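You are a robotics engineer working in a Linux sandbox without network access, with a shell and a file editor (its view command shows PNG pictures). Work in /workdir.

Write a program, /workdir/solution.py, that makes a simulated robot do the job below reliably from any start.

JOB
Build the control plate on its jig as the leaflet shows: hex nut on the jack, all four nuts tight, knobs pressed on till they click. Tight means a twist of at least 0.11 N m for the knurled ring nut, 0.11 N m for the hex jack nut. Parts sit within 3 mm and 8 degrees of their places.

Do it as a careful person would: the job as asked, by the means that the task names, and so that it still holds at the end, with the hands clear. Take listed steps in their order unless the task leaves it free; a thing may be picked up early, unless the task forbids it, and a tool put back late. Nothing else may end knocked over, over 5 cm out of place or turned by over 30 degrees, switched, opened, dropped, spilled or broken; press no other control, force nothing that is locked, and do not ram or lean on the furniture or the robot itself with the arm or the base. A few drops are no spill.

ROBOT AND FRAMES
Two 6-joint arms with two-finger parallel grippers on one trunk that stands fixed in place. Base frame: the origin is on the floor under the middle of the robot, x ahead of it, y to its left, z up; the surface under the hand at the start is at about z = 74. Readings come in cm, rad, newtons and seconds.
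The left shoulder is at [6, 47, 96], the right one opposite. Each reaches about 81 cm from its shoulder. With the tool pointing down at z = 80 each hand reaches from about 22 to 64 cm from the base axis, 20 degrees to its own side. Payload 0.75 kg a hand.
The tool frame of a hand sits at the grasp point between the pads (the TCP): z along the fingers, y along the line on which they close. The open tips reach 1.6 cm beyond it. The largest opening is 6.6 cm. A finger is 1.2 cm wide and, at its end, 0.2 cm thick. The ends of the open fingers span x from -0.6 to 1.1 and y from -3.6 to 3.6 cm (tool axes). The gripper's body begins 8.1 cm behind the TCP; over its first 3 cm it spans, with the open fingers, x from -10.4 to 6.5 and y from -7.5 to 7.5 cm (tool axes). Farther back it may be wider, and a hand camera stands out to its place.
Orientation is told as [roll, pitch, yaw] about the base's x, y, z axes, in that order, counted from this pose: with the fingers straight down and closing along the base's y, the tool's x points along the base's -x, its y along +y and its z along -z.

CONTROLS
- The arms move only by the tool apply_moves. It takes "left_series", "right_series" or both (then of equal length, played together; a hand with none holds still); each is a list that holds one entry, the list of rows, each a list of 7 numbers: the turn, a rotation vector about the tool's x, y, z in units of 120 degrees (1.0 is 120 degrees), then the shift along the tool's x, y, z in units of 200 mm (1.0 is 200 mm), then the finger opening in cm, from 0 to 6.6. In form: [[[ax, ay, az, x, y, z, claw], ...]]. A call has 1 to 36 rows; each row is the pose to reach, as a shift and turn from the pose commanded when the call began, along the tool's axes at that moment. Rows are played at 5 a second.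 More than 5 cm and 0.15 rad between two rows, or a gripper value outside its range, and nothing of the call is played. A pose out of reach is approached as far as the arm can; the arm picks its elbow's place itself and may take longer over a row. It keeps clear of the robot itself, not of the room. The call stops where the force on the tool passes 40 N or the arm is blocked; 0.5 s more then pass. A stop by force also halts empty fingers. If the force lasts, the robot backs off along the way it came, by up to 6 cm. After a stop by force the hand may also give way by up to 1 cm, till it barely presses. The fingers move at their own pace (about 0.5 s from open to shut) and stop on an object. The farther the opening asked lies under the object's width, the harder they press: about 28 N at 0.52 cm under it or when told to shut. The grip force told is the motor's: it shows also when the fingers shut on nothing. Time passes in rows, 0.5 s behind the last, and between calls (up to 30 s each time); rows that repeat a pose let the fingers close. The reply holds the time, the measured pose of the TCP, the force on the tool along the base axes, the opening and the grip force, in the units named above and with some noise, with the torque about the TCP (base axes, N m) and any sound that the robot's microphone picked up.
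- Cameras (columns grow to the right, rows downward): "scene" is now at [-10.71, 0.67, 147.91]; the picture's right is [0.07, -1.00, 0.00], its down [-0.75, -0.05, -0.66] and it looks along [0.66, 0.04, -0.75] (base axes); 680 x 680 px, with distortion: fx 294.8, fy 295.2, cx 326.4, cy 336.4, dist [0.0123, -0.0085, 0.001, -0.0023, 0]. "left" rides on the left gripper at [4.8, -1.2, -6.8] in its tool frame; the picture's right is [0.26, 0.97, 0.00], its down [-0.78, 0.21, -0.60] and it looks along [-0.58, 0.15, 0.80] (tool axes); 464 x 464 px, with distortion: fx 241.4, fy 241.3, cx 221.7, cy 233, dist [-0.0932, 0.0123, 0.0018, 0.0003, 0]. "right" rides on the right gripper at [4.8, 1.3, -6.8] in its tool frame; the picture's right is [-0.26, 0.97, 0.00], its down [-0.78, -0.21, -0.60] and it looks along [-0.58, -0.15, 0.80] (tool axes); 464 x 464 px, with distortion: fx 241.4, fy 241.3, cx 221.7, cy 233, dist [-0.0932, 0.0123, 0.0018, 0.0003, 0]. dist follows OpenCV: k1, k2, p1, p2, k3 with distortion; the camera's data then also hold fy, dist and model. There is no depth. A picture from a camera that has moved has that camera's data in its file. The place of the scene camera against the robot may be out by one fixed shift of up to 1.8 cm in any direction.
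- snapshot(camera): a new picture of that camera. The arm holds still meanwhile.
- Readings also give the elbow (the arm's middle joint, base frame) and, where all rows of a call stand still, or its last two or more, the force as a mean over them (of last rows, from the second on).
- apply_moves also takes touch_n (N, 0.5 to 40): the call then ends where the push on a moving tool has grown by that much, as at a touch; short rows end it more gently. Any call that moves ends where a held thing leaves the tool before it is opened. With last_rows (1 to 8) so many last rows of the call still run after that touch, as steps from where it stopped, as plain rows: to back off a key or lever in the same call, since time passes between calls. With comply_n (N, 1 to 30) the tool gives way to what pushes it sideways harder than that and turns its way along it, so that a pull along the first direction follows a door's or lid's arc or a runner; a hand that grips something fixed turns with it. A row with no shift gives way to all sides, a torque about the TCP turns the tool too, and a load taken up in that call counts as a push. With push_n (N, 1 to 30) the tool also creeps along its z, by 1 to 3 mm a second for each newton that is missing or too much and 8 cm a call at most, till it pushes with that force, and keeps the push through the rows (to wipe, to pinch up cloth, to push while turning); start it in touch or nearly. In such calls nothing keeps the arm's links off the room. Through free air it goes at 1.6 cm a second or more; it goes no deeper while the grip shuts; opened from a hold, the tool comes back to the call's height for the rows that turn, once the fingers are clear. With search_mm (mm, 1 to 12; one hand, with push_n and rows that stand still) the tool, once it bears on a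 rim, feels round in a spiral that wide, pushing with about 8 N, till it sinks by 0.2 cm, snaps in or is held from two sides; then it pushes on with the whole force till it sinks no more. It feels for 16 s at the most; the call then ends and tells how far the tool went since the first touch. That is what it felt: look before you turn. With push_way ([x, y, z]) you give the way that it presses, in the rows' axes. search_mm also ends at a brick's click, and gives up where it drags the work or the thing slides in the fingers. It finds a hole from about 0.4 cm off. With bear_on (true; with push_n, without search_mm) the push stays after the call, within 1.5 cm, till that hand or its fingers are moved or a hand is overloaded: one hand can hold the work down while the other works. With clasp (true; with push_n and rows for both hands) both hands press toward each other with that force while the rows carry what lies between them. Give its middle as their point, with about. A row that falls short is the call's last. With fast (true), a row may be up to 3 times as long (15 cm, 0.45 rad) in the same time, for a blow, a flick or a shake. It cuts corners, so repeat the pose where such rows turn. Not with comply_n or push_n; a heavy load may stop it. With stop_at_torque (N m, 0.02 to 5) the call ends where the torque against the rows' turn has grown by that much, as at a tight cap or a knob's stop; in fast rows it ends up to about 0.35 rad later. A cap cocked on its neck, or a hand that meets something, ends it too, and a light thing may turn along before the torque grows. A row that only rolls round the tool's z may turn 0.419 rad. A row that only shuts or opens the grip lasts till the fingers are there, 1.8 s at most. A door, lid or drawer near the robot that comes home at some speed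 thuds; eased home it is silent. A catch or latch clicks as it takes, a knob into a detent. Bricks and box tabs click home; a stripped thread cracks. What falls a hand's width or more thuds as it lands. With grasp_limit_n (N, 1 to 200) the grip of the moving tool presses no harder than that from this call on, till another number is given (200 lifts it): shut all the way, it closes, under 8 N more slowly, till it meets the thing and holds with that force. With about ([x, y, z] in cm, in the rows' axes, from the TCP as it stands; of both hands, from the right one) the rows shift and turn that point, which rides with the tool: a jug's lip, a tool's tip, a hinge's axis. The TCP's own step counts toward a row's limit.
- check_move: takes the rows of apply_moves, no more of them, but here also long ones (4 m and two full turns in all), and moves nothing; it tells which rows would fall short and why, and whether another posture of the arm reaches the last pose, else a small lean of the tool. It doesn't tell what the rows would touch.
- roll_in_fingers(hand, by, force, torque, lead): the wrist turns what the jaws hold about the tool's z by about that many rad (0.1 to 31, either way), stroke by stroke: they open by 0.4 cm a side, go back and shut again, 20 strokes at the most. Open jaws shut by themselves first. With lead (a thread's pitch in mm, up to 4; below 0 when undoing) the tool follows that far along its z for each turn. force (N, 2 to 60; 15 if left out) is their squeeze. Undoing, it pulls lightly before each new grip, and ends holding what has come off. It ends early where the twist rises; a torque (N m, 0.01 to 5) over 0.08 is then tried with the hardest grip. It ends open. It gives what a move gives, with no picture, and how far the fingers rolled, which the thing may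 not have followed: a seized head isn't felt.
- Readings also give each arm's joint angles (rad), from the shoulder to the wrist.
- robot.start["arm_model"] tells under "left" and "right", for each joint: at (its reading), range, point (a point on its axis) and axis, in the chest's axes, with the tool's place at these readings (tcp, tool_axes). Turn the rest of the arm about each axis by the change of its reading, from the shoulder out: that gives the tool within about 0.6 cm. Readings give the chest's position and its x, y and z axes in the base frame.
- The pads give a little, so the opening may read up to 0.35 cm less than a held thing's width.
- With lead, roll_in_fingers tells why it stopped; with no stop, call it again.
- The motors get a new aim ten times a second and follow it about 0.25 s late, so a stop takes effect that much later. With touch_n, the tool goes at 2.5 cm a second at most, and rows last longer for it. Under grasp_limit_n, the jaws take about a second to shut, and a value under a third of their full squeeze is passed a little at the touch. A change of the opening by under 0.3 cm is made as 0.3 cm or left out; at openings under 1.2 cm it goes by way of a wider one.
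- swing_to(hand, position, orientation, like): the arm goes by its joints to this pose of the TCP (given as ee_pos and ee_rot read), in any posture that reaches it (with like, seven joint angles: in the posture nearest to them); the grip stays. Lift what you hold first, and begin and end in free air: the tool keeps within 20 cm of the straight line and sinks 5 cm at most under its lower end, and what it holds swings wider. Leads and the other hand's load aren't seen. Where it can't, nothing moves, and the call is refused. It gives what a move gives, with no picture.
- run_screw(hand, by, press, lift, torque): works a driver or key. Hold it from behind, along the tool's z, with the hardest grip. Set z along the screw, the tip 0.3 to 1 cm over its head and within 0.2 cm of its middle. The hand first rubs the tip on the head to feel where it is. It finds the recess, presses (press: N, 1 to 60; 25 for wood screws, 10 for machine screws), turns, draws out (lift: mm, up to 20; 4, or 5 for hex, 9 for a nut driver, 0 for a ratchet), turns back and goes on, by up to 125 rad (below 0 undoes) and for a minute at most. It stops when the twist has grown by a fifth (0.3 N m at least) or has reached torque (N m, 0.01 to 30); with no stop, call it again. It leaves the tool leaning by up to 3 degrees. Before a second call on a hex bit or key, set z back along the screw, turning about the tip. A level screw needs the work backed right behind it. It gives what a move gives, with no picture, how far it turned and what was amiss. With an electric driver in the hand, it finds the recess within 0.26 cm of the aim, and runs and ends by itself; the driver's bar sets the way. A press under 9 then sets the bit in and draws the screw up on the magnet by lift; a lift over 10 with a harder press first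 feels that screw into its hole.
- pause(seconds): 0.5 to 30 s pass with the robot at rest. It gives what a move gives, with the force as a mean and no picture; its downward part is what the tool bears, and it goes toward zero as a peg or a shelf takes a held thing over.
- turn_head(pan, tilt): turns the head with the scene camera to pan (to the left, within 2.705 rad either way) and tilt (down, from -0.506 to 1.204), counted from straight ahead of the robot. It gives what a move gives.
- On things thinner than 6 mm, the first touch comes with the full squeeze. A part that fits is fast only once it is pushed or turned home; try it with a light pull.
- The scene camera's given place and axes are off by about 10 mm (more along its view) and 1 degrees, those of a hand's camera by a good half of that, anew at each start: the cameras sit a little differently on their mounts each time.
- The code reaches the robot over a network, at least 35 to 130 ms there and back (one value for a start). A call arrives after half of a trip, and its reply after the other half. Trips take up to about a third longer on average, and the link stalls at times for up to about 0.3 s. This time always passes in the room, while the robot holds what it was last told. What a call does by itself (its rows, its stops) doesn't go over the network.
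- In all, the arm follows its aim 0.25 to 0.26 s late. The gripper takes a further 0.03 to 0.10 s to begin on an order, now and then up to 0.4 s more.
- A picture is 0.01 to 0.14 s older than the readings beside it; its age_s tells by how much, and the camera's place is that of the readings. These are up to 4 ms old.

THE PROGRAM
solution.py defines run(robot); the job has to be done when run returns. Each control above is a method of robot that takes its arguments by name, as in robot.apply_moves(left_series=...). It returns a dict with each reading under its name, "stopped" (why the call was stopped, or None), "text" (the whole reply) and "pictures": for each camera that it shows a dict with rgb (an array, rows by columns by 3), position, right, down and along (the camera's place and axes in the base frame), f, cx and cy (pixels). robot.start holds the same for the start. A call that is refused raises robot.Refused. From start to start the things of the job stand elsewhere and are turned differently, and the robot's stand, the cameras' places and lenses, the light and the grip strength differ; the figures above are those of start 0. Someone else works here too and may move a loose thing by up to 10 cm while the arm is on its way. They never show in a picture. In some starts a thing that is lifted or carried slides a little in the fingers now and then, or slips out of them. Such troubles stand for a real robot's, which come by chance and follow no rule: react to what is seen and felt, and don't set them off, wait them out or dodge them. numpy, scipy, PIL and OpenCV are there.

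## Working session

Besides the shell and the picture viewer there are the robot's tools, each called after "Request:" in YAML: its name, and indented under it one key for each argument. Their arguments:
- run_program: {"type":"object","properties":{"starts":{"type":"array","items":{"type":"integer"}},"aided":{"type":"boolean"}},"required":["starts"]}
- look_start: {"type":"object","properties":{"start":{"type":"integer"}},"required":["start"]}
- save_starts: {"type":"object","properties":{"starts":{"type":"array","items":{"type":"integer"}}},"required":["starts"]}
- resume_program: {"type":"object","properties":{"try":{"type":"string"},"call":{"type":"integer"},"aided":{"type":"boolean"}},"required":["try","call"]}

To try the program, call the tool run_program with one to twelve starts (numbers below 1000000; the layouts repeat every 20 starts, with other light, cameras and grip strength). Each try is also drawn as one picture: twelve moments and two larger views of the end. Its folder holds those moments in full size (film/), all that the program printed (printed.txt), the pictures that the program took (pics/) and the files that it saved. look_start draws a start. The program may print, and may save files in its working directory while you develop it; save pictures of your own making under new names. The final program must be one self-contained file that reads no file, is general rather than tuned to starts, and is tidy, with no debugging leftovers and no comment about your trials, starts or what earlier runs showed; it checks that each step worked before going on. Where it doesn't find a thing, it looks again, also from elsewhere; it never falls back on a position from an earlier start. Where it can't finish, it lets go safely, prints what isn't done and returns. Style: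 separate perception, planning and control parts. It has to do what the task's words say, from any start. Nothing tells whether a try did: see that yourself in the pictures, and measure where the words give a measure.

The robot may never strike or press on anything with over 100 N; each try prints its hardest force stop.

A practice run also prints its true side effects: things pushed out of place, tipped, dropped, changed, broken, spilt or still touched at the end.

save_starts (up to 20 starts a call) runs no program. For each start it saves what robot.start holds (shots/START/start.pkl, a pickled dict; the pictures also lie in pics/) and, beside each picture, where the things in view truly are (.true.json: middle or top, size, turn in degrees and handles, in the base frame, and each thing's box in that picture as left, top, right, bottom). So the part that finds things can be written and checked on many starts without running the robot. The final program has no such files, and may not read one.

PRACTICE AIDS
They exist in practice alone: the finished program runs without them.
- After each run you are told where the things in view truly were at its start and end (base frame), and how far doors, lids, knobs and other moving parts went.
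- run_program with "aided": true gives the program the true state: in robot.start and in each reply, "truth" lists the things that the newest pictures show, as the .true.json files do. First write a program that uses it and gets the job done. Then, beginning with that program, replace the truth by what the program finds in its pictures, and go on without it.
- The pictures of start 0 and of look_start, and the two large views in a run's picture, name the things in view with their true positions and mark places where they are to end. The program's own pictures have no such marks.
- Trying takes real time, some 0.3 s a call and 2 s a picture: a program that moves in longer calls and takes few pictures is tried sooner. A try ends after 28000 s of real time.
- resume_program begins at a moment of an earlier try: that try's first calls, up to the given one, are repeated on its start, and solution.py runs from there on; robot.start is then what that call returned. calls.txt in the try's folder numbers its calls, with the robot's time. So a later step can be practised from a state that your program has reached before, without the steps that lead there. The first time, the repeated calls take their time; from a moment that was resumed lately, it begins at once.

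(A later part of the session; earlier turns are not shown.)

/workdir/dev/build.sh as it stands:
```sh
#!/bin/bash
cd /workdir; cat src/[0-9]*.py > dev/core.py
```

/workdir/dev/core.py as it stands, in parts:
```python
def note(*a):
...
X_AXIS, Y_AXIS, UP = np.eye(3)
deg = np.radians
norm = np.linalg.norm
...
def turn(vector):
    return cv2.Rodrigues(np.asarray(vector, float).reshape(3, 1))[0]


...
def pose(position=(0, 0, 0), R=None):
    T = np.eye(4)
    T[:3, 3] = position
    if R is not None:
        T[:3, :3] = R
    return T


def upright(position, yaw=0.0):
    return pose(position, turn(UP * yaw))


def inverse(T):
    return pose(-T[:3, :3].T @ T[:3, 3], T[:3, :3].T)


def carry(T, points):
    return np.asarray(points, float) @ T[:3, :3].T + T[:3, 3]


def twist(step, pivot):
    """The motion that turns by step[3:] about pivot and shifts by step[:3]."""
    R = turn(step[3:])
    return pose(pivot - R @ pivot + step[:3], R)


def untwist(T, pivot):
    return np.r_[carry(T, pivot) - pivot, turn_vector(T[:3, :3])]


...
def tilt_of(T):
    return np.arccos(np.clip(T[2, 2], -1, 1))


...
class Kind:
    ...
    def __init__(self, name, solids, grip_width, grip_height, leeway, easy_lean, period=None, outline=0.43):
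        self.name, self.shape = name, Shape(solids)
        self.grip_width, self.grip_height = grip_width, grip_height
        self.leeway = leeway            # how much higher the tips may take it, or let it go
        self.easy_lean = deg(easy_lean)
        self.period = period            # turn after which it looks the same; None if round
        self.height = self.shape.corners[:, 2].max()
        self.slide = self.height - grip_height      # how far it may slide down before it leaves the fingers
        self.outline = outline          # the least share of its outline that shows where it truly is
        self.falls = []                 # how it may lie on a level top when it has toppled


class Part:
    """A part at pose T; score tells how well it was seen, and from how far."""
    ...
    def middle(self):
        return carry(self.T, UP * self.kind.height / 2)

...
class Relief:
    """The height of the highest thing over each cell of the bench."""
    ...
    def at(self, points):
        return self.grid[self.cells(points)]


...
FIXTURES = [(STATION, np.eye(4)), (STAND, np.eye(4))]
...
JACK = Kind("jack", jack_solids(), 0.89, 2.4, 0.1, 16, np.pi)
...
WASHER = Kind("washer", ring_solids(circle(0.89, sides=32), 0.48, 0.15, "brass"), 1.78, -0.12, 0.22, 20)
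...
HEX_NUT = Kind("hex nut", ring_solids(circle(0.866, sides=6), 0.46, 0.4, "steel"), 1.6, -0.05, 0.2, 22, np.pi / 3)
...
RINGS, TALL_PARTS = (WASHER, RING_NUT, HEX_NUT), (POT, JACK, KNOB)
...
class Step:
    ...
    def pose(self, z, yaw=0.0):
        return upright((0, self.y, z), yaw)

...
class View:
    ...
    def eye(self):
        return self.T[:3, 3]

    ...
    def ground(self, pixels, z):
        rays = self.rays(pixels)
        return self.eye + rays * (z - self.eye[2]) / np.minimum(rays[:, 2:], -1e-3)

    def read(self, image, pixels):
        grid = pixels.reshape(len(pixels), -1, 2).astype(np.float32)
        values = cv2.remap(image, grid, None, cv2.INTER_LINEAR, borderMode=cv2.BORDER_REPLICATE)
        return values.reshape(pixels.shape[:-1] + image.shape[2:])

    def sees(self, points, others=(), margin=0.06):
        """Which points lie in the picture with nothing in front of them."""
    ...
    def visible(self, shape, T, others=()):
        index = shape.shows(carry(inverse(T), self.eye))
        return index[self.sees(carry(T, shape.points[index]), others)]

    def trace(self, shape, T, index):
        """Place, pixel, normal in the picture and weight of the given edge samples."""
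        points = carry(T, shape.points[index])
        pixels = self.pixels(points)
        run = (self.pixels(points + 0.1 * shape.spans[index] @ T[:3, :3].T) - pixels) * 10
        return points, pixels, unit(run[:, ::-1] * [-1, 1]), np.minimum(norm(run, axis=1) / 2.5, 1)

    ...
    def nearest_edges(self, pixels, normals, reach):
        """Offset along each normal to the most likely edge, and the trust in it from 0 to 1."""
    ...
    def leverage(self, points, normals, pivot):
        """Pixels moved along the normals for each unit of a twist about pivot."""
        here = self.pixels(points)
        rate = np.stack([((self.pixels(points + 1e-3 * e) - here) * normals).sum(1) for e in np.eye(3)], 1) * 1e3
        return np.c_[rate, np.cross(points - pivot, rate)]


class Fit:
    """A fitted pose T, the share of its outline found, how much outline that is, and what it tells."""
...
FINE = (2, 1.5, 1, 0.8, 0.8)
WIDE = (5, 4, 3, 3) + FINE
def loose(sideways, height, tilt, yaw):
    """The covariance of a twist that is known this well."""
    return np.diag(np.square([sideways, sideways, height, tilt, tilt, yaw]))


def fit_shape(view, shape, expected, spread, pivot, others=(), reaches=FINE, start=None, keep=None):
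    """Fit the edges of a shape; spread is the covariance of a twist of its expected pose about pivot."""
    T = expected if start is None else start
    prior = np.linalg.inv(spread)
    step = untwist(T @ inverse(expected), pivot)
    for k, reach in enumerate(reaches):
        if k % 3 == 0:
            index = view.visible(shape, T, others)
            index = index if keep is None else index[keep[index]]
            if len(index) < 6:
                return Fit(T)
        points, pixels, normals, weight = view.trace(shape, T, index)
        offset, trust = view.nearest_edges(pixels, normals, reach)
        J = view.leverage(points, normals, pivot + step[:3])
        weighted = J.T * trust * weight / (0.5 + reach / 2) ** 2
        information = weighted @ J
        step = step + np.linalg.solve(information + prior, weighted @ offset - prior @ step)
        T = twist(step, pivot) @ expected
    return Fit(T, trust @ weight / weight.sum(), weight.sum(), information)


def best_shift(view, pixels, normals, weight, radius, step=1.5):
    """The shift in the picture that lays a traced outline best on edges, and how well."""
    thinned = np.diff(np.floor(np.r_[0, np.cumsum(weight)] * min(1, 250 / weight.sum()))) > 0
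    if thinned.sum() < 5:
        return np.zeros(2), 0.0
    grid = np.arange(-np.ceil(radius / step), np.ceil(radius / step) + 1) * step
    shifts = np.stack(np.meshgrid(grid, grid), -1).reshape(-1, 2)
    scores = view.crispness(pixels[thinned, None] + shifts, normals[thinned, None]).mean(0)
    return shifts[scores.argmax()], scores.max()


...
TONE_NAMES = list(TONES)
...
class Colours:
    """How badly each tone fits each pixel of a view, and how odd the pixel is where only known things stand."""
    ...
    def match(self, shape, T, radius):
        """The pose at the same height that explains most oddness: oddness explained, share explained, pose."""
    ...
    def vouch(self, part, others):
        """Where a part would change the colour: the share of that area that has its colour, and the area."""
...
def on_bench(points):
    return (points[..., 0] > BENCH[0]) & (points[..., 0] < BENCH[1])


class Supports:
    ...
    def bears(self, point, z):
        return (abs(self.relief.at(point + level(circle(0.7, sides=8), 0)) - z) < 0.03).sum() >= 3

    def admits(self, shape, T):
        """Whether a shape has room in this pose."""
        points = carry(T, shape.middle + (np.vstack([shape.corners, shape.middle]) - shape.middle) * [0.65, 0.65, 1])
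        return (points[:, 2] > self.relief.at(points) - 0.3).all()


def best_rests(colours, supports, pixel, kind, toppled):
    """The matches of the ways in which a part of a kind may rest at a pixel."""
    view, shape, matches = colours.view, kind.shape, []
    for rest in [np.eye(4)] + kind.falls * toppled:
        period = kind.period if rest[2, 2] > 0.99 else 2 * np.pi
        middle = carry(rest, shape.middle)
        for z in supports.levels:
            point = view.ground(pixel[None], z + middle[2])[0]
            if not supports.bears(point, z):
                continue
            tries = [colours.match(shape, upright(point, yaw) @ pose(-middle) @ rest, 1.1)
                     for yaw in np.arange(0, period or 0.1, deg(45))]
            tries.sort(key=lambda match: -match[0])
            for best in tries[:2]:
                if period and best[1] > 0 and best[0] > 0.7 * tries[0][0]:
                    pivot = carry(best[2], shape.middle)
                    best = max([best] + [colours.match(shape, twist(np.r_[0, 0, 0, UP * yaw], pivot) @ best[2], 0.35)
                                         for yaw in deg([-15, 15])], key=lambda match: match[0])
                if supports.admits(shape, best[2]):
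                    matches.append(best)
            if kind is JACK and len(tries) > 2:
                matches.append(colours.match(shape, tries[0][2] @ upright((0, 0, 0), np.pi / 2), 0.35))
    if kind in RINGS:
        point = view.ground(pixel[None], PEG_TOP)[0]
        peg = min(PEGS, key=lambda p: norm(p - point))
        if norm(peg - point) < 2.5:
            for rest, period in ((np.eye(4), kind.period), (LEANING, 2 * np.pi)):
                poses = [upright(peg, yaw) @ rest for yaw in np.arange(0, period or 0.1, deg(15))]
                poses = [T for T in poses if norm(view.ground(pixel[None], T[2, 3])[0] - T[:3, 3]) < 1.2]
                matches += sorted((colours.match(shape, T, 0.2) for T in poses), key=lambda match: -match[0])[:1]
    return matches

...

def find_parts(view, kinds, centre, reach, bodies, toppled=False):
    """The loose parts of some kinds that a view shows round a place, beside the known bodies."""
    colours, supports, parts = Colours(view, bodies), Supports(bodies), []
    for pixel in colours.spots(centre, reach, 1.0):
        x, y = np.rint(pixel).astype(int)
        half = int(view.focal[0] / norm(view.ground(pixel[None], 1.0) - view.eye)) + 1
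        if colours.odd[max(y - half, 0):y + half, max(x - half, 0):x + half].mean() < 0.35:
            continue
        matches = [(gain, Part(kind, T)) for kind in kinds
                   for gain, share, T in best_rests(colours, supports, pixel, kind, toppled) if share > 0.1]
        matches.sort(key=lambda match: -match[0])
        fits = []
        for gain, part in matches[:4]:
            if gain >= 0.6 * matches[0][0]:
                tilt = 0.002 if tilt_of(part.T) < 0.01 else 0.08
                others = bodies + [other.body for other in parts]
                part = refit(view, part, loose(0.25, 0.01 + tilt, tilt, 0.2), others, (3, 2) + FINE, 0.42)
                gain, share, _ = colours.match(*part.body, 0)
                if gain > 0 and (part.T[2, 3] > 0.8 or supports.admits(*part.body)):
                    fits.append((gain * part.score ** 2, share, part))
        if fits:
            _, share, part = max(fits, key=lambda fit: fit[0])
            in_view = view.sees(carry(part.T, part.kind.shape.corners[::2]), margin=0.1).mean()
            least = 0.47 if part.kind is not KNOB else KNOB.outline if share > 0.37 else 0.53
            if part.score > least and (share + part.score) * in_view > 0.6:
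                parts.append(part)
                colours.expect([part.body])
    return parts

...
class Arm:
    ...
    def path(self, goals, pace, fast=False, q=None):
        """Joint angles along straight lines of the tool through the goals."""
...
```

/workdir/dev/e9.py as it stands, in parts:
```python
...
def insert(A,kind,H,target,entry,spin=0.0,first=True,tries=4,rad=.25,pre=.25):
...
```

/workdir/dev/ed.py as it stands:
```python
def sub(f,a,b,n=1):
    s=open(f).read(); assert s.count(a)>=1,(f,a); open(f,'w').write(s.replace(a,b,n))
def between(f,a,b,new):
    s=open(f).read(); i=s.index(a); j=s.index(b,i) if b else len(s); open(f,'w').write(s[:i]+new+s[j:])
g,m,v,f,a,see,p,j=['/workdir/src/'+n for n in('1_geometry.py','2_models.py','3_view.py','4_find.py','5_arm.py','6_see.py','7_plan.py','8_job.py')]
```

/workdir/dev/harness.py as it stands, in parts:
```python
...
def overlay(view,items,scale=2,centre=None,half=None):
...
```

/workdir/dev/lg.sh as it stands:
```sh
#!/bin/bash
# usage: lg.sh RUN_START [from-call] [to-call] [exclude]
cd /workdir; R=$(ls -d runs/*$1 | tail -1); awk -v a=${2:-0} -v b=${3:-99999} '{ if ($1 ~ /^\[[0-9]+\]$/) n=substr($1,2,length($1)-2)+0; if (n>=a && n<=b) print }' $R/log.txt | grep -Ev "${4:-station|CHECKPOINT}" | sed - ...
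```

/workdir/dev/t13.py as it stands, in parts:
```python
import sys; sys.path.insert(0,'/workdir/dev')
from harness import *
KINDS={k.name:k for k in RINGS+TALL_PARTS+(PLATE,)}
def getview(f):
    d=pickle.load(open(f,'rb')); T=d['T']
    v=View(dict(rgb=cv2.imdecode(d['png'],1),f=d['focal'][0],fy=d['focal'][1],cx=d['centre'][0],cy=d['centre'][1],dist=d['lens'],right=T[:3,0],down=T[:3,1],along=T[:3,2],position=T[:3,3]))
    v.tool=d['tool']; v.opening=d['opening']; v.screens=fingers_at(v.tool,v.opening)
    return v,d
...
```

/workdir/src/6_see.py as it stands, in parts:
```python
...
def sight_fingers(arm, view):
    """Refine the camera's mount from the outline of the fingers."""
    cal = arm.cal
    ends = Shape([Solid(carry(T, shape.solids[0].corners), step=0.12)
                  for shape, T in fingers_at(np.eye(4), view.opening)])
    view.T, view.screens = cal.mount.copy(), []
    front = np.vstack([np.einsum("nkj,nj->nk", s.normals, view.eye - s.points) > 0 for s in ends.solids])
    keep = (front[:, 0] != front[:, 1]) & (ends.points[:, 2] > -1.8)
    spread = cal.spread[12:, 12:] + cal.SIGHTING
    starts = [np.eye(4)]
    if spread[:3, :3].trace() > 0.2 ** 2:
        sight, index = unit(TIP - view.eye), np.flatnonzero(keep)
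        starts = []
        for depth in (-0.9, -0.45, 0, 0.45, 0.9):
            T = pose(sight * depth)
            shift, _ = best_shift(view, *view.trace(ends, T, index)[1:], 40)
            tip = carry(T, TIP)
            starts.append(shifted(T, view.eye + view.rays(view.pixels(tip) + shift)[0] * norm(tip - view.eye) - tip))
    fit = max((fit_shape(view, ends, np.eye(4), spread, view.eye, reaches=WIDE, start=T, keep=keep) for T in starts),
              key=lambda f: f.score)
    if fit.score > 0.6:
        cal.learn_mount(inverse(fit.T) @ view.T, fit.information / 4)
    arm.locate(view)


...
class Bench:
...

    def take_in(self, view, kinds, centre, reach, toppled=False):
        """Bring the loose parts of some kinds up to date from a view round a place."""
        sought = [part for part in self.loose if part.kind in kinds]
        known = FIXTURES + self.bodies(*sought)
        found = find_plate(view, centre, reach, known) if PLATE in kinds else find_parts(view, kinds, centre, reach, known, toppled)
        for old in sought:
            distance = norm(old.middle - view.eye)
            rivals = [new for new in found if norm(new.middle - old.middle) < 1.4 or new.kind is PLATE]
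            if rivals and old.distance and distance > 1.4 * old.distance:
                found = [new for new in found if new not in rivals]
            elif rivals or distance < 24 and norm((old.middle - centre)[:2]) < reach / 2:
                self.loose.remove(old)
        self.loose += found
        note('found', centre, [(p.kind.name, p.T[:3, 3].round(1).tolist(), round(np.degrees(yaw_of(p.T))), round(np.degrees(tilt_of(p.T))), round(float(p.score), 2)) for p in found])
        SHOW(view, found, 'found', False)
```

```bash
cd /workdir; cat > /tmp/e2.py <<'EOF'
import sys; sys.path.insert(0,'/workdir/dev')
from ed import *
between(v,'def fit_shape','def best_shift','''def fit_shape(views, shape, expected, spread, pivot, others=(), reaches=FINE, start=None, keep=None):
    """Fit the edges of a shape; spread is the covariance of a twist of its expected pose about pivot."""
    T = expected if start is None else start
    prior = np.linalg.inv(spread)
    step = untwist(T @ inverse(expected), pivot)
    for k, reach in enumerate(reaches):
        if k % 3 == 0:
            shown = [(view, view.visible(shape, T, others)) for view in views]
            shown = [(view, index if keep is None else index[keep[index]]) for view, index in shown]
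        rows = []
        for view, index in shown:
            if len(index) >= 6:
                points, pixels, normals, weight = view.trace(shape, T, index)
                rows.append((view.leverage(points, normals, pivot + step[:3]), weight,
                             *view.nearest_edges(pixels, normals, reach)))
        if not rows:
            return Fit(T)
        J, weight, offset, trust = map(np.concatenate, zip(*rows))
        weighted = J.T * trust * weight / (0.5 + reach / 2) ** 2
        information = weighted @ J
        step = step + np.linalg.solve(information + prior, weighted @ offset - prior @ step)
        T = twist(step, pivot) @ expected
    return Fit(T, trust @ weight / weight.sum(), weight.sum(), information)


''')
import re
for fn in (f,see):
    s=open(fn).read(); s=s.replace('fit_shape(view, ','fit_shape([view], '); open(fn,'w').write(s)
sub(f,'def best_rests(colours, supports, pixel, kind, toppled):','def best_rests(colours, supports, pixel, kind):')
between(f,'    for rest in [np.eye(4)] + kind.falls','    if kind in RINGS:\n        point','''    for z in supports.levels:
        point = view.ground(pixel[None], z + shape.middle[2])[0]
        if not supports.bears(point, z):
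            continue
        tries = [colours.match(shape, upright(point, yaw) @ pose(-shape.middle), 1.1)
                 for yaw in np.arange(0, kind.period or 0.1, deg(45))]
        tries.sort(key=lambda match: -match[0])
        for best in tries[:2]:
            if kind.period and best[1] > 0 and best[0] > 0.7 * tries[0][0]:
                pivot = carry(best[2], shape.middle)
                best = max([best] + [colours.match(shape, twist(np.r_[0, 0, 0, UP * yaw], pivot) @ best[2], 0.35)
                                     for yaw in deg([-15, 15])], key=lambda match: match[0])
            if supports.admits(shape, best[2]):
                matches.append(best)
        if kind is JACK:
            matches.append(colours.match(shape, tries[0][2] @ upright((0, 0, 0), np.pi / 2), 0.35))
''')
sub(f,'def find_parts(view, kinds, centre, reach, bodies, toppled=False):','def find_parts(view, kinds, centre, reach, bodies):')
sub(f,'best_rests(colours, supports, pixel, kind, toppled) if','best_rests(colours, supports, pixel, kind) if')
sub(see,'def take_in(self, view, kinds, centre, reach, toppled=False):','def take_in(self, view, kinds, centre, reach):')
sub(see,'find_parts(view, kinds, centre, reach, known, toppled)','find_parts(view, kinds, centre, reach, known)')
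sub(m,'        self.falls = []                 # how it may lie on a level top when it has toppled\n','')
s=open(f).read().rstrip('\n')+'''


def odd_places(palettes, kind, centre, reach, bodies):
    """Points round a place where several views show a kind's colours that no known body explains, the best first."""
    span, heights = np.arange(-reach, reach + 0.01, 0.3), np.array([0.2, 0.55, 0.9, 1.3])
    grid = np.stack(np.broadcast_arrays(centre[0] + span[:, None], centre[1] + span, 0), -1).reshape(-1, 3)
    grid = grid[on_bench(grid)]
    points = (grid[:, None] + UP * (Relief(bodies).at(grid)[:, None] + heights)[..., None]).reshape(-1, 3)
    tone, values, seen = TONE_NAMES.index(kind.shape.solids[0].tone), [], []
    for colours in palettes:
        view = colours.view
        blur = 0.35 * view.focal[0] / norm(centre - view.eye)
        evidence = cv2.GaussianBlur(np.clip(colours.odd - colours.misfit[tone], 0, 1), (0, 0), blur)
        values.append(view.read(evidence, view.pixels(points).reshape(len(grid), -1, 2)).ravel())
    likely = np.sort(values, axis=0)[-2] > 0.1
    points, values = points[likely], np.array(values)[:, likely]
    seen = np.array([colours.view.sees(points, bodies, 0.3) for colours in palettes])
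    scores = np.exp((np.log(values + 0.02) * seen).sum(0) / np.maximum(seen.sum(0), 1)) * (seen.sum(0) > 1)
    places = []
    while len(places) < 3 and scores.max(initial=0) > 0.15:
        places.append(points[scores.argmax()])
        note('odd', kind.name, places[-1], scores.max())
        scores[norm(points - places[-1], axis=1) < 2] = 0
    return places


@functools.cache
def attitudes(kind):
    """All the ways round in which a kind of part looks different, coarsely."""
    return [turn(UP * heading) @ turn(Y_AXIS * tilt) @ turn(UP * spin)
            for tilt in deg(np.arange(0, 91 if kind in RINGS else 181, 22.5))
            for heading in np.linspace(0, 2 * np.pi, 1 + int(14 * np.sin(tilt)), endpoint=False)
            for spin in np.arange(0, kind.period or 0.1, deg(30 if kind is HEX_NUT else 45))]


def find_fallen(palettes, kind, point, bodies):
    """The part that several views show at a point, whichever way up it lies, or None."""
    shape, core = kind.shape, kind.shape.solids[0].middle
    poses = [pose(point - R @ core, R) for R in attitudes(kind)]
    gains = [sum(colours.match(shape, T, 0.45)[0] for colours in palettes) for T in poses]
    views, fits = [colours.view for colours in palettes], []
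    for k in np.argsort(gains)[::-1][:8]:
        fit = Fit(poses[k])
        for spread, reaches in ((loose(0.3, 0.3, 0.15, 0.15), (7, 6) + WIDE), (loose(0.15, 0.15, 0.1, 0.1), WIDE)):
            fit = fit_shape(views, shape, fit.T, spread, carry(fit.T, core), bodies, reaches)
        part = Part(kind, fit.T, fit.score)
        shares, areas = np.array([colours.vouch(part, bodies) for colours in palettes]).T
        fits.append((shares @ areas / max(areas.sum(), 1.0), part))
        note('fallen', kind.name, gains[k], fit.score, fits[-1][0], areas, part.middle, np.degrees(tilt_of(part.T)))
    share, part = max(fits, key=lambda fit: fit[0] + fit[1].score)
    return part if share > 0.6 and part.score > kind.outline else None
'''
open(f,'w').write(s)
EOF
python3 /tmp/e2.py; bash dev/build.sh; cat > dev/t31.py <<'EOF'
import sys; sys.path.insert(0,'/workdir/dev')
from t13 import *
CASES={'147':(['035_start147/v0535_found','035_start147/v0537_found','035_start147/v0540_found'],(0,-6.3,0),WASHER),
'150':(['035_start150/v0444_found','035_start150/v0446_found','035_start150/v0449_found'],(0,6.3,0),WASHER),
'150b':(['035_start150/v0438_sight','035_start150/v0440_sight','035_start150/v0442_sight'],(0,6.3,0),WASHER),
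'132':(['034_start132/v0462_found','034_start132/v0464_found','034_start132/v0467_found'],(0,6.3,0),WASHER)}
def case(fs,c,kind):
    vs=[getview(f'/workdir/runs/{f}.pkl') for f in fs]; d=vs[-1][1]; vs=[v for v,_ in vs]
    bodies=FIXTURES+[(KINDS[k].shape,T) for k,T in d['bodies']+d['loose'] if not(k==kind.name and norm(T[:2,3]-np.array(c[:2]))<1)]
    t=time.process_time(); P=[Colours(v,bodies) for v in vs]
    pl=odd_places(P,kind,np.array(c,float),12,bodies); print('t',time.process_time()-t)
    ims=[]
    for p in pl[:1]:
        part=find_fallen(P,kind,p,bodies); print('t',time.process_time()-t,part and part.middle)
        for v in vs:
            im=overlay(v,[(kind.shape,part.T,(0,255,0))] if part else [],4,p,45); ims.append(cv2.resize(im,(330,330),interpolation=cv2.INTER_AREA))
    return np.hstack(ims) if ims else np.zeros((330,990,3),np.uint8)
if __name__=='__main__':
  rows=[]
  for k,a in CASES.items(): print('==',k); rows.append(case(*a))
  cv2.imwrite('/tmp/m.png',np.vstack(rows))
EOF
python3 dev/t31.py
```

```text
== 147
[0] odd washer [ 3.3  -7.2   1.32] 0.797
[0] odd washer [  5.7  -15.3    1.38] 0.374
[0] odd washer [ -2.1  -10.5    0.97] 0.305
t 0.46149354900000006
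[0] fallen washer 9.799 0.639 0.988 [1.185 2.092 1.305] [ 3.74  -7.206  0.609] 37.674
[0] fallen washer 7.700 0.634 0.988 [1.185 2.092 1.323] [ 3.744 -7.207  0.608] 37.353
[0] fallen washer 7.570 0.636 0.988 [1.179 2.092 1.35 ] [ 3.742 -7.206  0.611] 37.471
[0] fallen washer 5.829 0.428 0.875 [0.391 0.726 0.379] [ 3.25  -7.075  0.472] 99.557
[0] fallen washer 5.808 0.393 0.848 [1.247 0.599 0.92 ] [ 3.157 -7.317  1.637] 93.756
[0] fallen washer 5.526 0.379 0.866 [0.369 0.806 0.324] [ 3.254 -7.229  0.544] 77.535
[0] fallen washer 5.492 0.640 0.988 [1.191 2.092 1.305] [ 3.741 -7.206  0.608] 37.641
[0] fallen washer 5.479 0.381 0.833 [1.352 1.008 1.133] [ 3.231 -7.349  1.403] 75.580
t 1.41333998 [ 3.74085016 -7.20637066  0.60802542]
== 150
[0] odd washer [0.6  6.   3.83] 0.285
[0] odd washer [-2.1  10.5   0.97] 0.259
[0] odd washer [ 2.1  10.5   0.97] 0.185
t 0.44027179699999985
[0] fallen washer -1.525 0.700 0.775 [0.312 1.202 0.63 ] [0.607 5.899 4.103] 73.271
[0] fallen washer -1.534 0.507 0.746 [0.326 1.137 0.443] [0.557 5.952 4.184] 76.006
[0] fallen washer -1.537 0.676 0.762 [0.351 1.207 0.627] [0.589 5.905 4.151] 72.764
[0] fallen washer -1.631 0.659 0.810 [0.322 1.149 0.605] [0.613 5.911 4.038] 105.694
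[0] fallen washer -1.648 0.492 0.650 [0.672 0.803 0.611] [0.622 5.908 3.933] 85.316
[0] fallen washer -1.657 0.520 0.765 [0.391 0.992 0.333] [0.585 5.996 3.992] 100.712
[0] fallen washer -1.749 0.433 0.644 [0.241 0.964 0.347] [0.468 6.045 4.256] 100.455
[0] fallen washer -2.155 0.391 0.478 [0.281 0.773 0.376] [0.484 6.243 4.349] 81.363
t 1.4360010060000001 [0.60652224 5.89852046 4.10346238]
== 150b
[0] odd washer [0.6  5.7  3.48] 0.293
[0] odd washer [-2.4  10.2   1.32] 0.255
t 0.6968955459999995
[0] fallen washer -0.118 0.728 0.904 [0.909 0.702 0.368] [0.599 5.909 4.08 ] 73.370
[0] fallen washer -1.328 0.483 0.671 [0.593 0.369 0.305] [0.832 5.971 3.482] 85.718
[0] fallen washer -1.550 0.488 0.795 [0.699 0.679 0.364] [0.702 5.895 3.796] 99.223
[0] fallen washer -1.594 0.520 0.760 [0.569 0.477 0.395] [0.957 5.839 3.382] 102.262
[0] fallen washer -1.600 0.467 0.688 [0.609 0.401 0.313] [0.795 5.957 3.559] 85.553
[0] fallen washer -1.615 0.464 0.709 [0.382 0.828 0.552] [0.558 5.931 3.83 ] 88.822
[0] fallen washer -1.864 0.405 0.632 [0.765 0.62  0.59 ] [0.566 5.962 3.265] 104.425
[0] fallen washer -1.881 0.189 0.410 [0.529 0.451 0.365] [0.794 5.919 3.939] 63.228
t 1.6071483500000001 [0.59943772 5.90869563 4.08001121]
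== 132
[0] odd washer [-4.2  6.   0.9] 0.521
[0] odd washer [-2.1  10.5   0.97] 0.221
[0] odd washer [-9.6  6.3  1.3] 0.172
t 0.43294794500000044
[0] fallen washer 3.223 0.647 0.934 [0.467 0.591 0.958] [-4.316  6.091  0.943] 88.890
[0] fallen washer 3.021 0.647 0.938 [0.472 0.591 0.958] [-4.316  6.089  0.944] 91.128
[0] fallen washer 1.714 0.648 0.934 [0.467 0.591 0.958] [-4.316  6.091  0.943] 91.097
[0] fallen washer 1.340 0.653 0.938 [0.467 0.591 0.949] [-4.316  6.089  0.944] 88.949
[0] fallen washer 0.183 0.647 0.941 [0.467 0.592 0.933] [-4.316  6.09   0.939] 88.878
[0] fallen washer 0.171 0.648 0.941 [0.473 0.593 0.927] [-4.316  6.087  0.917] 88.871
[0] fallen washer -0.166 0.648 0.938 [0.472 0.592 0.95 ] [-4.316  6.088  0.941] 91.099
[0] fallen washer -0.225 0.649 0.942 [0.468 0.6   0.943] [-4.316  6.085  0.92 ] 88.922
t 1.3526517160000004 [-4.3161989   6.08527915  0.91994548]
```

View /tmp/m.png

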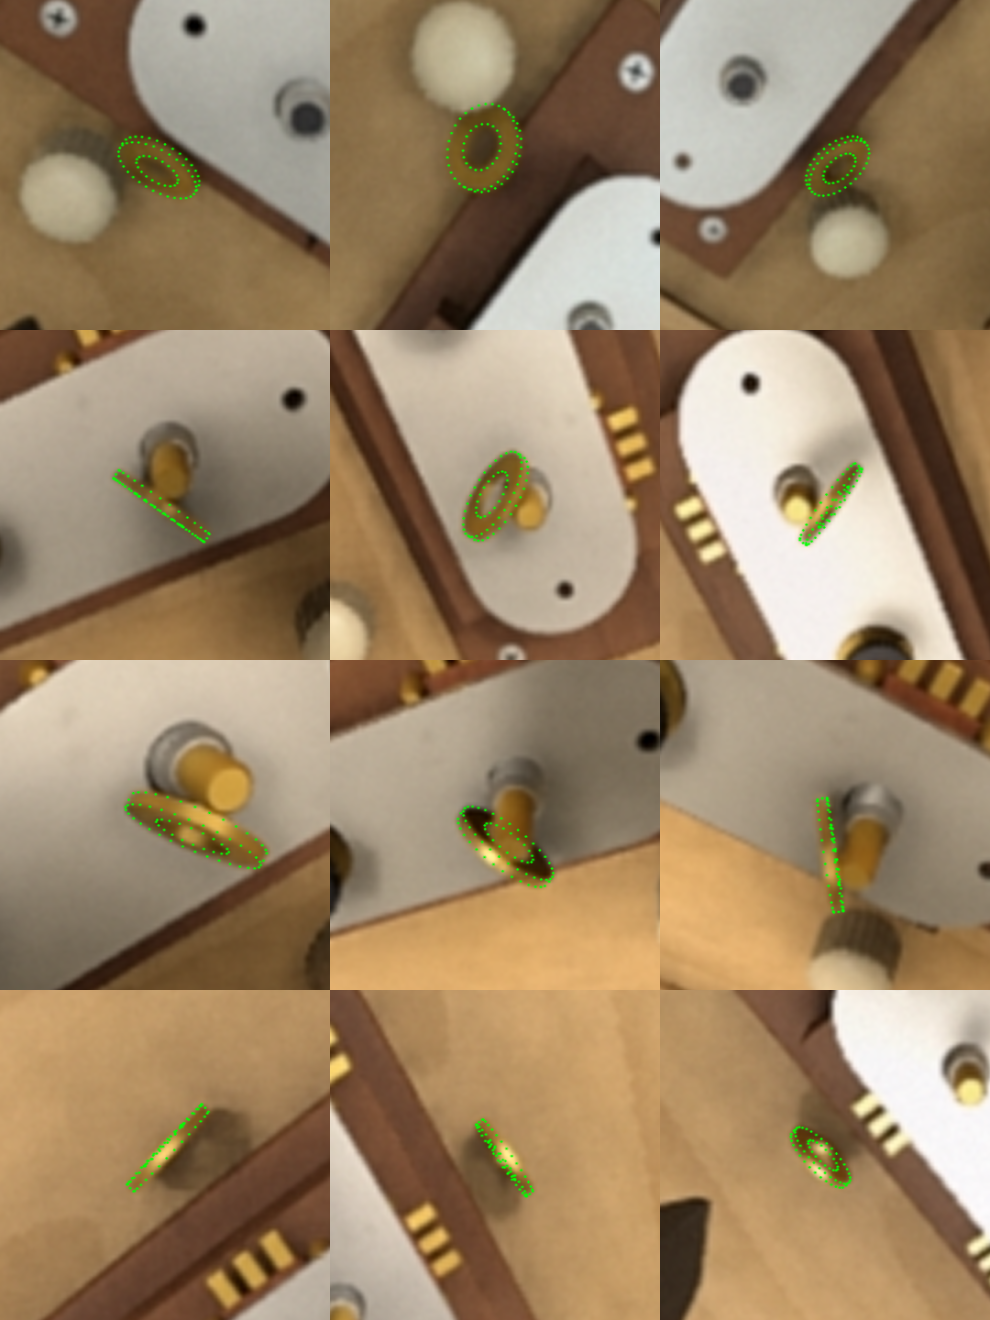

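```bash
cd /workdir; W=150 bash dev/lg.sh 034_start129 135 200 'station|CHECKPOINT|glide|sink' | head -50;  W=150 bash dev/lg.sh 035_start155 185 260 'station|CHECKPOINT|glide|sink' | head -70
```

```text
[136] seen pot 0.662 [0.039 -0.007 0.002 -0. -0. -0.002]
[141] grip [0.058 0.011 -0.001] 0.690 33.300 [3.204 29.89 1.454]
[142] held pot 0.605 0.621 [-0.013 0.001 0.003 -0.006 0.002 0.001]
[145] held pot 0.412 0.450 [0.004 -0.072 -0.014 -0.009 0.001 0.037]
[145] TROUBLE the pot is not to be seen in the fingers
[147] held pot 0.325 0.369 [0.451 1.061 0.098 0.413 -0.166 -0.012]
[149] held pot 0.354 0.531 [0.19 0.895 0.345 0.497 -0.099 0.092]
[149] TROUBLE in recovery the pot cannot be set down as it is held
[151] held pot 0.530 0.603 [0.472 0.983 -0.073 0.34 -0.175 0.037]
[158] put pot 0.122 [-13.912 -7.369 -0. ]
[162] found [-14.338 -5.915 0. ] [('pot', [-14.8, -5.0, 0.0], -142, 0, 0.58, 1.13)]
[162] TASK fetch pot -2.100 t 235.500 cpu 22 real 223
[162] plan pot 0.118 left [-14.761 -5.025 0.001] 3.002 False True [0. -2.1 1.8]
[166] found [-14.761 -5.024 0. ] [('pot', [-14.8, -5.1, -0.0], -142, 0, 0.68, 1.13)]
[166] plan pot 0.117 left [-14.755 -5.057 -0. ] 3.001 False True [0. -2.1 1.8]
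[168] seen pot 0.688 [0.022 -0.023 -0.001 -0. 0. 0.003]
[172] grip [-0.01 -0.049 -0.021] 0.720 33.000 [-14.749 -5.126 1.513]
[173] held pot 0.716 0.718 [-0.011 0.011 0.001 -0. 0.001 -0.004]
[176] held pot 0.763 0.768 [-0.026 0.003 0.017 0.001 0.007 0.005]
[189] sight pot -2.100 seated 0.985 6.477 0.696 [0.009 -2.124 1.826] 0.647 0.341
[189] TASK fetch jack -6.300 t 274.200 cpu 24 real 256
[189] plan jack 3.652 left [17.031 1.432 -0.001] 30.008 False True [0. -6.3 0.78]
[191] found [17.031 1.432 0. ] [('jack', [17.0, 1.4, -0.0], 57, 0, 0.71, 1.19)]
[191] plan jack 3.657 left [17.032 1.408 -0.002] 30.028 False True [0. -6.3 0.78]
[193] seen jack 0.682 [0.016 -0.005 -0.002 0. -0. 0.017]
[199] grip [0.106 0.022 0.018] 0.690 32.700 [17.174 1.249 2.582]
[200] held jack 0.706 0.706 [0.043 -0.068 0.035 -0.012 -0.015 -0.008]
[185] wiggled [0.291 0.126 0.605]
[188] wiggled [0.028 0.095 0.52 ]
[194] sight jack -6.300 askew 0.975 4.199 0.320 [0.002 -6.314 0.737] 0.081 2.757
[196] sight jack -6.300 askew 0.868 4.633 0.256 [0.006 -6.307 0.828] 0.848 10.095
[198] sight jack -6.300 askew 0.898 4.329 0.307 [0.089 -6.31 0.828] 2.128 6.900
[198] INSPECTED jack -6.300 askew
[198] sight pot -2.100 seated 0.996 6.911 0.734 [0.022 -2.062 1.805] 0.549 0.449
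[198] TASK tamp jack -6.300 t 312.500 cpu 37 real 351
[217] sight jack -6.300 askew 0.838 4.600 0.314 [0.103 -6.358 0.872] 1.609 14.347
[219] sight jack -6.300 askew 0.877 4.416 0.305 [0.121 -6.319 0.889] 3.594 10.218
[219] INSPECTED jack -6.300 askew
[219] TASK tamp jack -6.300 t 344.400 cpu 39 real 379
[234] sight jack -6.300 askew 0.808 4.599 0.244 [0.182 -6.352 0.98 ] 4.636 16.398
[236] sight jack -6.300 askew 0.883 4.530 0.359 [0.13 -6.307 0.937] 4.141 7.255
[236] INSPECTED jack -6.300 askew
[236] TASK take_off jack -6.300 t 372.000 cpu 40 real 401
[238] seen jack 0.310 [0.322 0.062 0.003 -0.055 0.092 -0.052]
[238] TROUBLE the jack is no longer where it was
[247] INSPECTED jack -6.300 hidden
[247] TASK fetch jack -6.300 t 388.900 cpu 41 real 414
[247] plan jack 0.022 right [0.13 -6.307 0.937] 1.148 False True [0. -6.3 0.78]
[249] found [0.019 -6.325 0. ] []
[253] found [-9. 22. 0.] [('knob', [-0.5, 19.7, -0.0], -1, 0, 0.63)]
[255] found [9. 24. 0.] [('knob', [-0.4, 19.7, -0.0], 0, 0, 0.53)]
[259] found [12. 8. 0.] [('knob', [-0.4, 19.7, -0.0], 0, 0, 0.76)]
```

```bash
cd /workdir; W=150 bash dev/lg.sh 034_start129 200 420 'station|CHECKPOINT|glide|sink|held|grip' | head -70
```

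```text
[216] sight jack -6.300 seated 0.971 4.866 0.697 [0.074 -6.395 0.798] 1.717 0.355
[216] TASK fetch plate 0 t 306.300 cpu 26 real 286
[216] plan plate 1.162 left [12.003 -0.025 1.725] 20.449 False True [0. 0. 3.4]
[218] plate 0.400 0.931 0.776 [11.974 0.003 1.728] [0.021 -0.319 0.032] 1.700
[218] plate 1.900 0.873 0.776 [11.974 0.003 1.728] [0.028 -0.318 0.037] 1.700
[218] plate 4 0.742 0.776 [11.973 0.002 1.729] [0.051 -0.286 0.044] 1.700
[218] found [12.003 -0.025 0. ] [('plate', [12.0, 0.0, 1.7], 0, 0, 0.78, 0.78)]
[218] plan plate 1.145 left [11.974 0.003 1.728] 19.975 False True [0. 0. 3.4]
[220] seen plate 0.905 [0.049 -0.024 0.009 0.001 0. -0.001]
[246] sight plate 0 askew 1.000 45.232 0.878 [0.097 -0.046 3.282] 3.828 0.990
[248] sight plate 0 askew 0.985 46.119 0.645 [0.046 0.025 3.15 ] 5.412 1.086
[250] sight plate 0 askew 0.995 40.777 0.560 [0.056 -0.015 3.147] 5.964 0.846
[250] INSPECTED plate 0 askew
[250] sight pot 6.300 askew 0.889 1.080 0.736 [-0.009 6.336 1.801] 5.349 11.635
[250] sight pot 2.100 askew 0.797 1.047 0.680 [0.056 2.023 1.804] 1.924 11.021
[250] sight pot -2.100 seated 0.692 1.553 0.784 [0.044 -2.164 1.85 ] 0.951 0.489
[250] DOUBT pot 6.300
[252] sight pot 6.300 askew 0.790 2.426 0.437 [0.174 6.368 1.814] 1.809 7.327
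[254] sight pot 6.300 askew 0.993 2.501 0.724 [0.1 6.292 1.982] 2.172 12.340
[254] INSPECTED pot 6.300 askew
[254] DOUBT pot 2.100
[256] sight pot 2.100 askew 0.848 2.190 0.409 [0.132 2.131 1.783] 2.323 8.906
[258] sight pot 2.100 askew 0.972 2.390 0.717 [0.051 2.063 1.97 ] 2.106 11.685
[258] INSPECTED pot 2.100 askew
[258] TASK take_off plate 0 t 362.200 cpu 31 real 348
[260] seen plate 0.869 [0.042 0.04 0.057 -0.001 -0.012 -0.003]
[272] TROUBLE the fingers missed the plate
[277] sight plate 0 missing 0.267 4.837 0.584 [0.087 0.043 3.307] 2.715 1.949
[279] sight plate 0 askew 1.000 3.956 0.478 [0.057 -0.005 3.178] 5.067 0.869
[281] sight plate 0 missing 0.143 2.517 0.927 [-0.031 0.015 3.465] 2.849 0.083
[281] INSPECTED plate 0 askew
[281] TASK take_off plate 0 t 392.200 cpu 33 real 374
[283] seen plate 0.865 [0.023 0.03 0.014 -0.002 0.007 -0.004]
[292] TROUBLE the fingers missed the plate
[297] sight plate 0 missing 0.400 3.855 0.570 [0.07 0.073 3.365] 2.749 1.727
[299] sight plate 0 askew 0.750 3.631 0.606 [0.069 -0.002 3.143] 6.106 0.501
[301] sight plate 0 missing 0.167 2.508 0.899 [-0.025 0.018 3.45 ] 3.272 0.311
[301] INSPECTED plate 0 askew
[301] TASK take_off plate 0 t 417.000 cpu 35 real 396
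[303] seen plate 0.853 [0.033 0.034 0.049 -0.007 -0.014 -0.01 ]
[312] TROUBLE the fingers missed the plate
[317] sight plate 0 askew 0.714 4.526 0.580 [0.143 0.01 3.237] 2.617 0.909
[319] sight plate 0 askew 0.833 3.812 0.548 [0.083 -0.017 3.205] 5.505 0.696
[319] INSPECTED plate 0 askew
[319] TASK take_off plate 0 t 439.000 cpu 36 real 415
[321] seen plate 0.851 [0.063 0.018 -0.005 0. 0.001 -0.001]
[331] TROUBLE the fingers missed the plate
[336] sight plate 0 askew 0.529 4.943 0.600 [0.143 0.047 3.254] 2.928 0.780
[338] sight plate 0 askew 1.000 4.530 0.537 [0.124 -0.024 3.207] 5.565 0.170
[338] INSPECTED plate 0 askew
[338] TASK take_off plate 0 t 462.400 cpu 37 real 434
[340] seen plate 0.858 [0.038 0.067 0.004 -0.009 0.002 -0.009]
[348] TROUBLE the fingers missed the plate
[353] sight plate 0 askew 0.538 5.445 0.580 [0.144 -0.013 3.234] 2.575 0.714
[355] sight plate 0 askew 0.833 5.326 0.522 [0.067 -0.034 3.188] 6.062 0.772
[355] INSPECTED plate 0 askew
[355] TASK take_off plate 0 t 484.000 cpu 38 real 455
[357] seen plate 0.848 [0.045 0.011 0.022 0.002 -0.009 0. ]
[365] TROUBLE the fingers missed the plate
[370] sight plate 0 missing 0.444 5.095 0.550 [0.085 0.034 3.399] 4.084 1.339
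[372] sight plate 0 askew 0.667 4.093 0.577 [0.126 -0.006 3.19 ] 5.172 0.650
[374] sight plate 0 missing 0.192 2.515 0.931 [0.009 0.015 3.509] 2.839 0.511
[374] INSPECTED plate 0 askew
[374] TASK take_off plate 0 t 508.500 cpu 40 real 479
[376] seen plate 0.863 [0.041 0.005 0.018 0. 0.004 0.003]
[384] TROUBLE the fingers missed the plate
[389] sight plate 0 missing 0.154 5.310 0.578 [0.103 0.038 3.363] 3.570 1.295
[391] sight plate 0 askew 0.667 5.187 0.538 [0.125 -0.03 3.206] 5.688 0.263
[393] sight plate 0 seated 0.667 3.445 0.927 [0.173 0.001 3.064] 1.096 0.183
[393] INSPECTED plate 0 seated
```

```bash
cd /workdir; W=130 bash dev/lg.sh 034_start129 393 800 'station|CHECKPOINT|glide|sink|held|grip|sight' | head -50; python3 - <<'EOF'
import sys; sys.path.insert(0,'/workdir/dev')
from t31 import *
r=[case(['035_start155/v0194_sight','035_start155/v0196_sight','035_start155/v0198_sight'],(0,-6.3,0),JACK)]
r+=[case(['035_start155/v0234_sight','035_start155/v0236_sight','035_start155/v0249_found'],(0,-6.3,0),JACK)]
cv2.imwrite('/tmp/m.png',np.vstack(r))
EOF
```

```text
[393] INSPECTED plate 0 seated
[393] TASK take_off plate 0 t 532.200 cpu 42 real 497
[395] seen plate 0.721 [0.169 -0.054 0. 0. 0.001 -0.012]
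[404] TROUBLE the fingers missed the plate
[404] FAILED Traceback (most recent call last):
 File "/workdir/dev/main.py", line 50, in run
 job.build(); job.withdraw(); note('DONE'); print('DONE',core.CALLS[0],'calls',list(job.shortcomings())); opts.after(int(s),job)
 ~~~~~~~~~^^
 File "/workdir/dev/core.py", line 2177, in build
 task(step)
 ~~~~^^^^^^
 File "/workdir/dev/core.py", line 2119, in take_off
 hands.pick(plan)
 ~~~~~~~~~~^^^^^^
 File "/workdir/dev/core.py", line 1715, in pick
 raise Trouble(f"the fingers missed the {kind.name}")
core.Trouble: the fingers missed the plate

[0] odd jack [ 0.3  -6.    2.17] 0.980
[0] odd jack [-1.5  -6.6   2.92] 0.602
[0] odd jack [ 9.9 -2.1  1.3] 0.532
t 0.49779488800000005
[0] fallen jack 21.356 0.549 0.914 [4.079 4.68  4.079] [ 0.364 -6.333  1.962] 149.465
[0] fallen jack 20.714 0.704 0.987 [5.085 4.853 5.085] [-0.527 -6.353  2.389] 54.354
[0] fallen jack 20.405 0.540 0.957 [4.662 4.709 4.662] [-0.54  -6.342  2.376] 54.159
[0] fallen jack 19.929 0.380 0.797 [5.875 4.724 5.875] [-0.478 -6.034  2.7  ] 65.559
[0] fallen jack 19.807 0.476 0.946 [4.199 4.87  4.199] [ 0.268 -6.434  1.832] 149.565
[0] fallen jack 19.661 0.277 0.964 [4.447 4.179 4.447] [-0.152 -6.228  2.377] 40.250
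[0] fallen jack 19.564 0.465 0.941 [4.242 4.357 4.242] [ 0.258 -6.103  1.855] 148.139
[0] fallen jack 19.310 0.364 0.889 [4.971 5.595 4.971] [-0.114 -6.344  1.882] 174.097
t 2.916263779 [-0.52740695 -6.35329382  2.38928028]
[0] odd jack [ 0.   -6.    2.52] 0.973
[0] odd jack [ 9.9 -0.3  1.3] 0.546
[0] odd jack [ 9.9 -7.2  1.3] 0.546
t 0.4801663120000006
[0] fallen jack 17.287 0.334 0.880 [3.89  5.514 5.044] [ 0.049 -6.078  2.295] 142.259
[0] fallen jack 16.482 0.326 0.763 [5.641 6.506 5.983] [ 0.429 -6.453  2.422] 127.626
[0] fallen jack 16.338 0.365 0.856 [5.396 6.454 5.628] [ 0.017 -6.467  2.532] 131.387
[0] fallen jack 16.004 0.280 0.957 [3.861 4.368 4.87 ] [ 0.241 -5.617  1.591] 141.815
[0] fallen jack 15.914 0.372 0.760 [4.51  4.142 4.74 ] [ 0.443 -5.475  1.843] 142.473
[0] fallen jack 15.678 0.414 0.812 [4.419 4.812 4.335] [ 0.232 -6.046  2.318] 149.608
[0] fallen jack 15.645 0.293 0.749 [5.287 4.438 5.971] [-0.075 -5.571  2.205] 141.415
[0] fallen jack 15.604 0.386 0.876 [5.094 5.33  5.098] [-0.315 -6.006  2.024] 162.098
t 2.573147722 None
```

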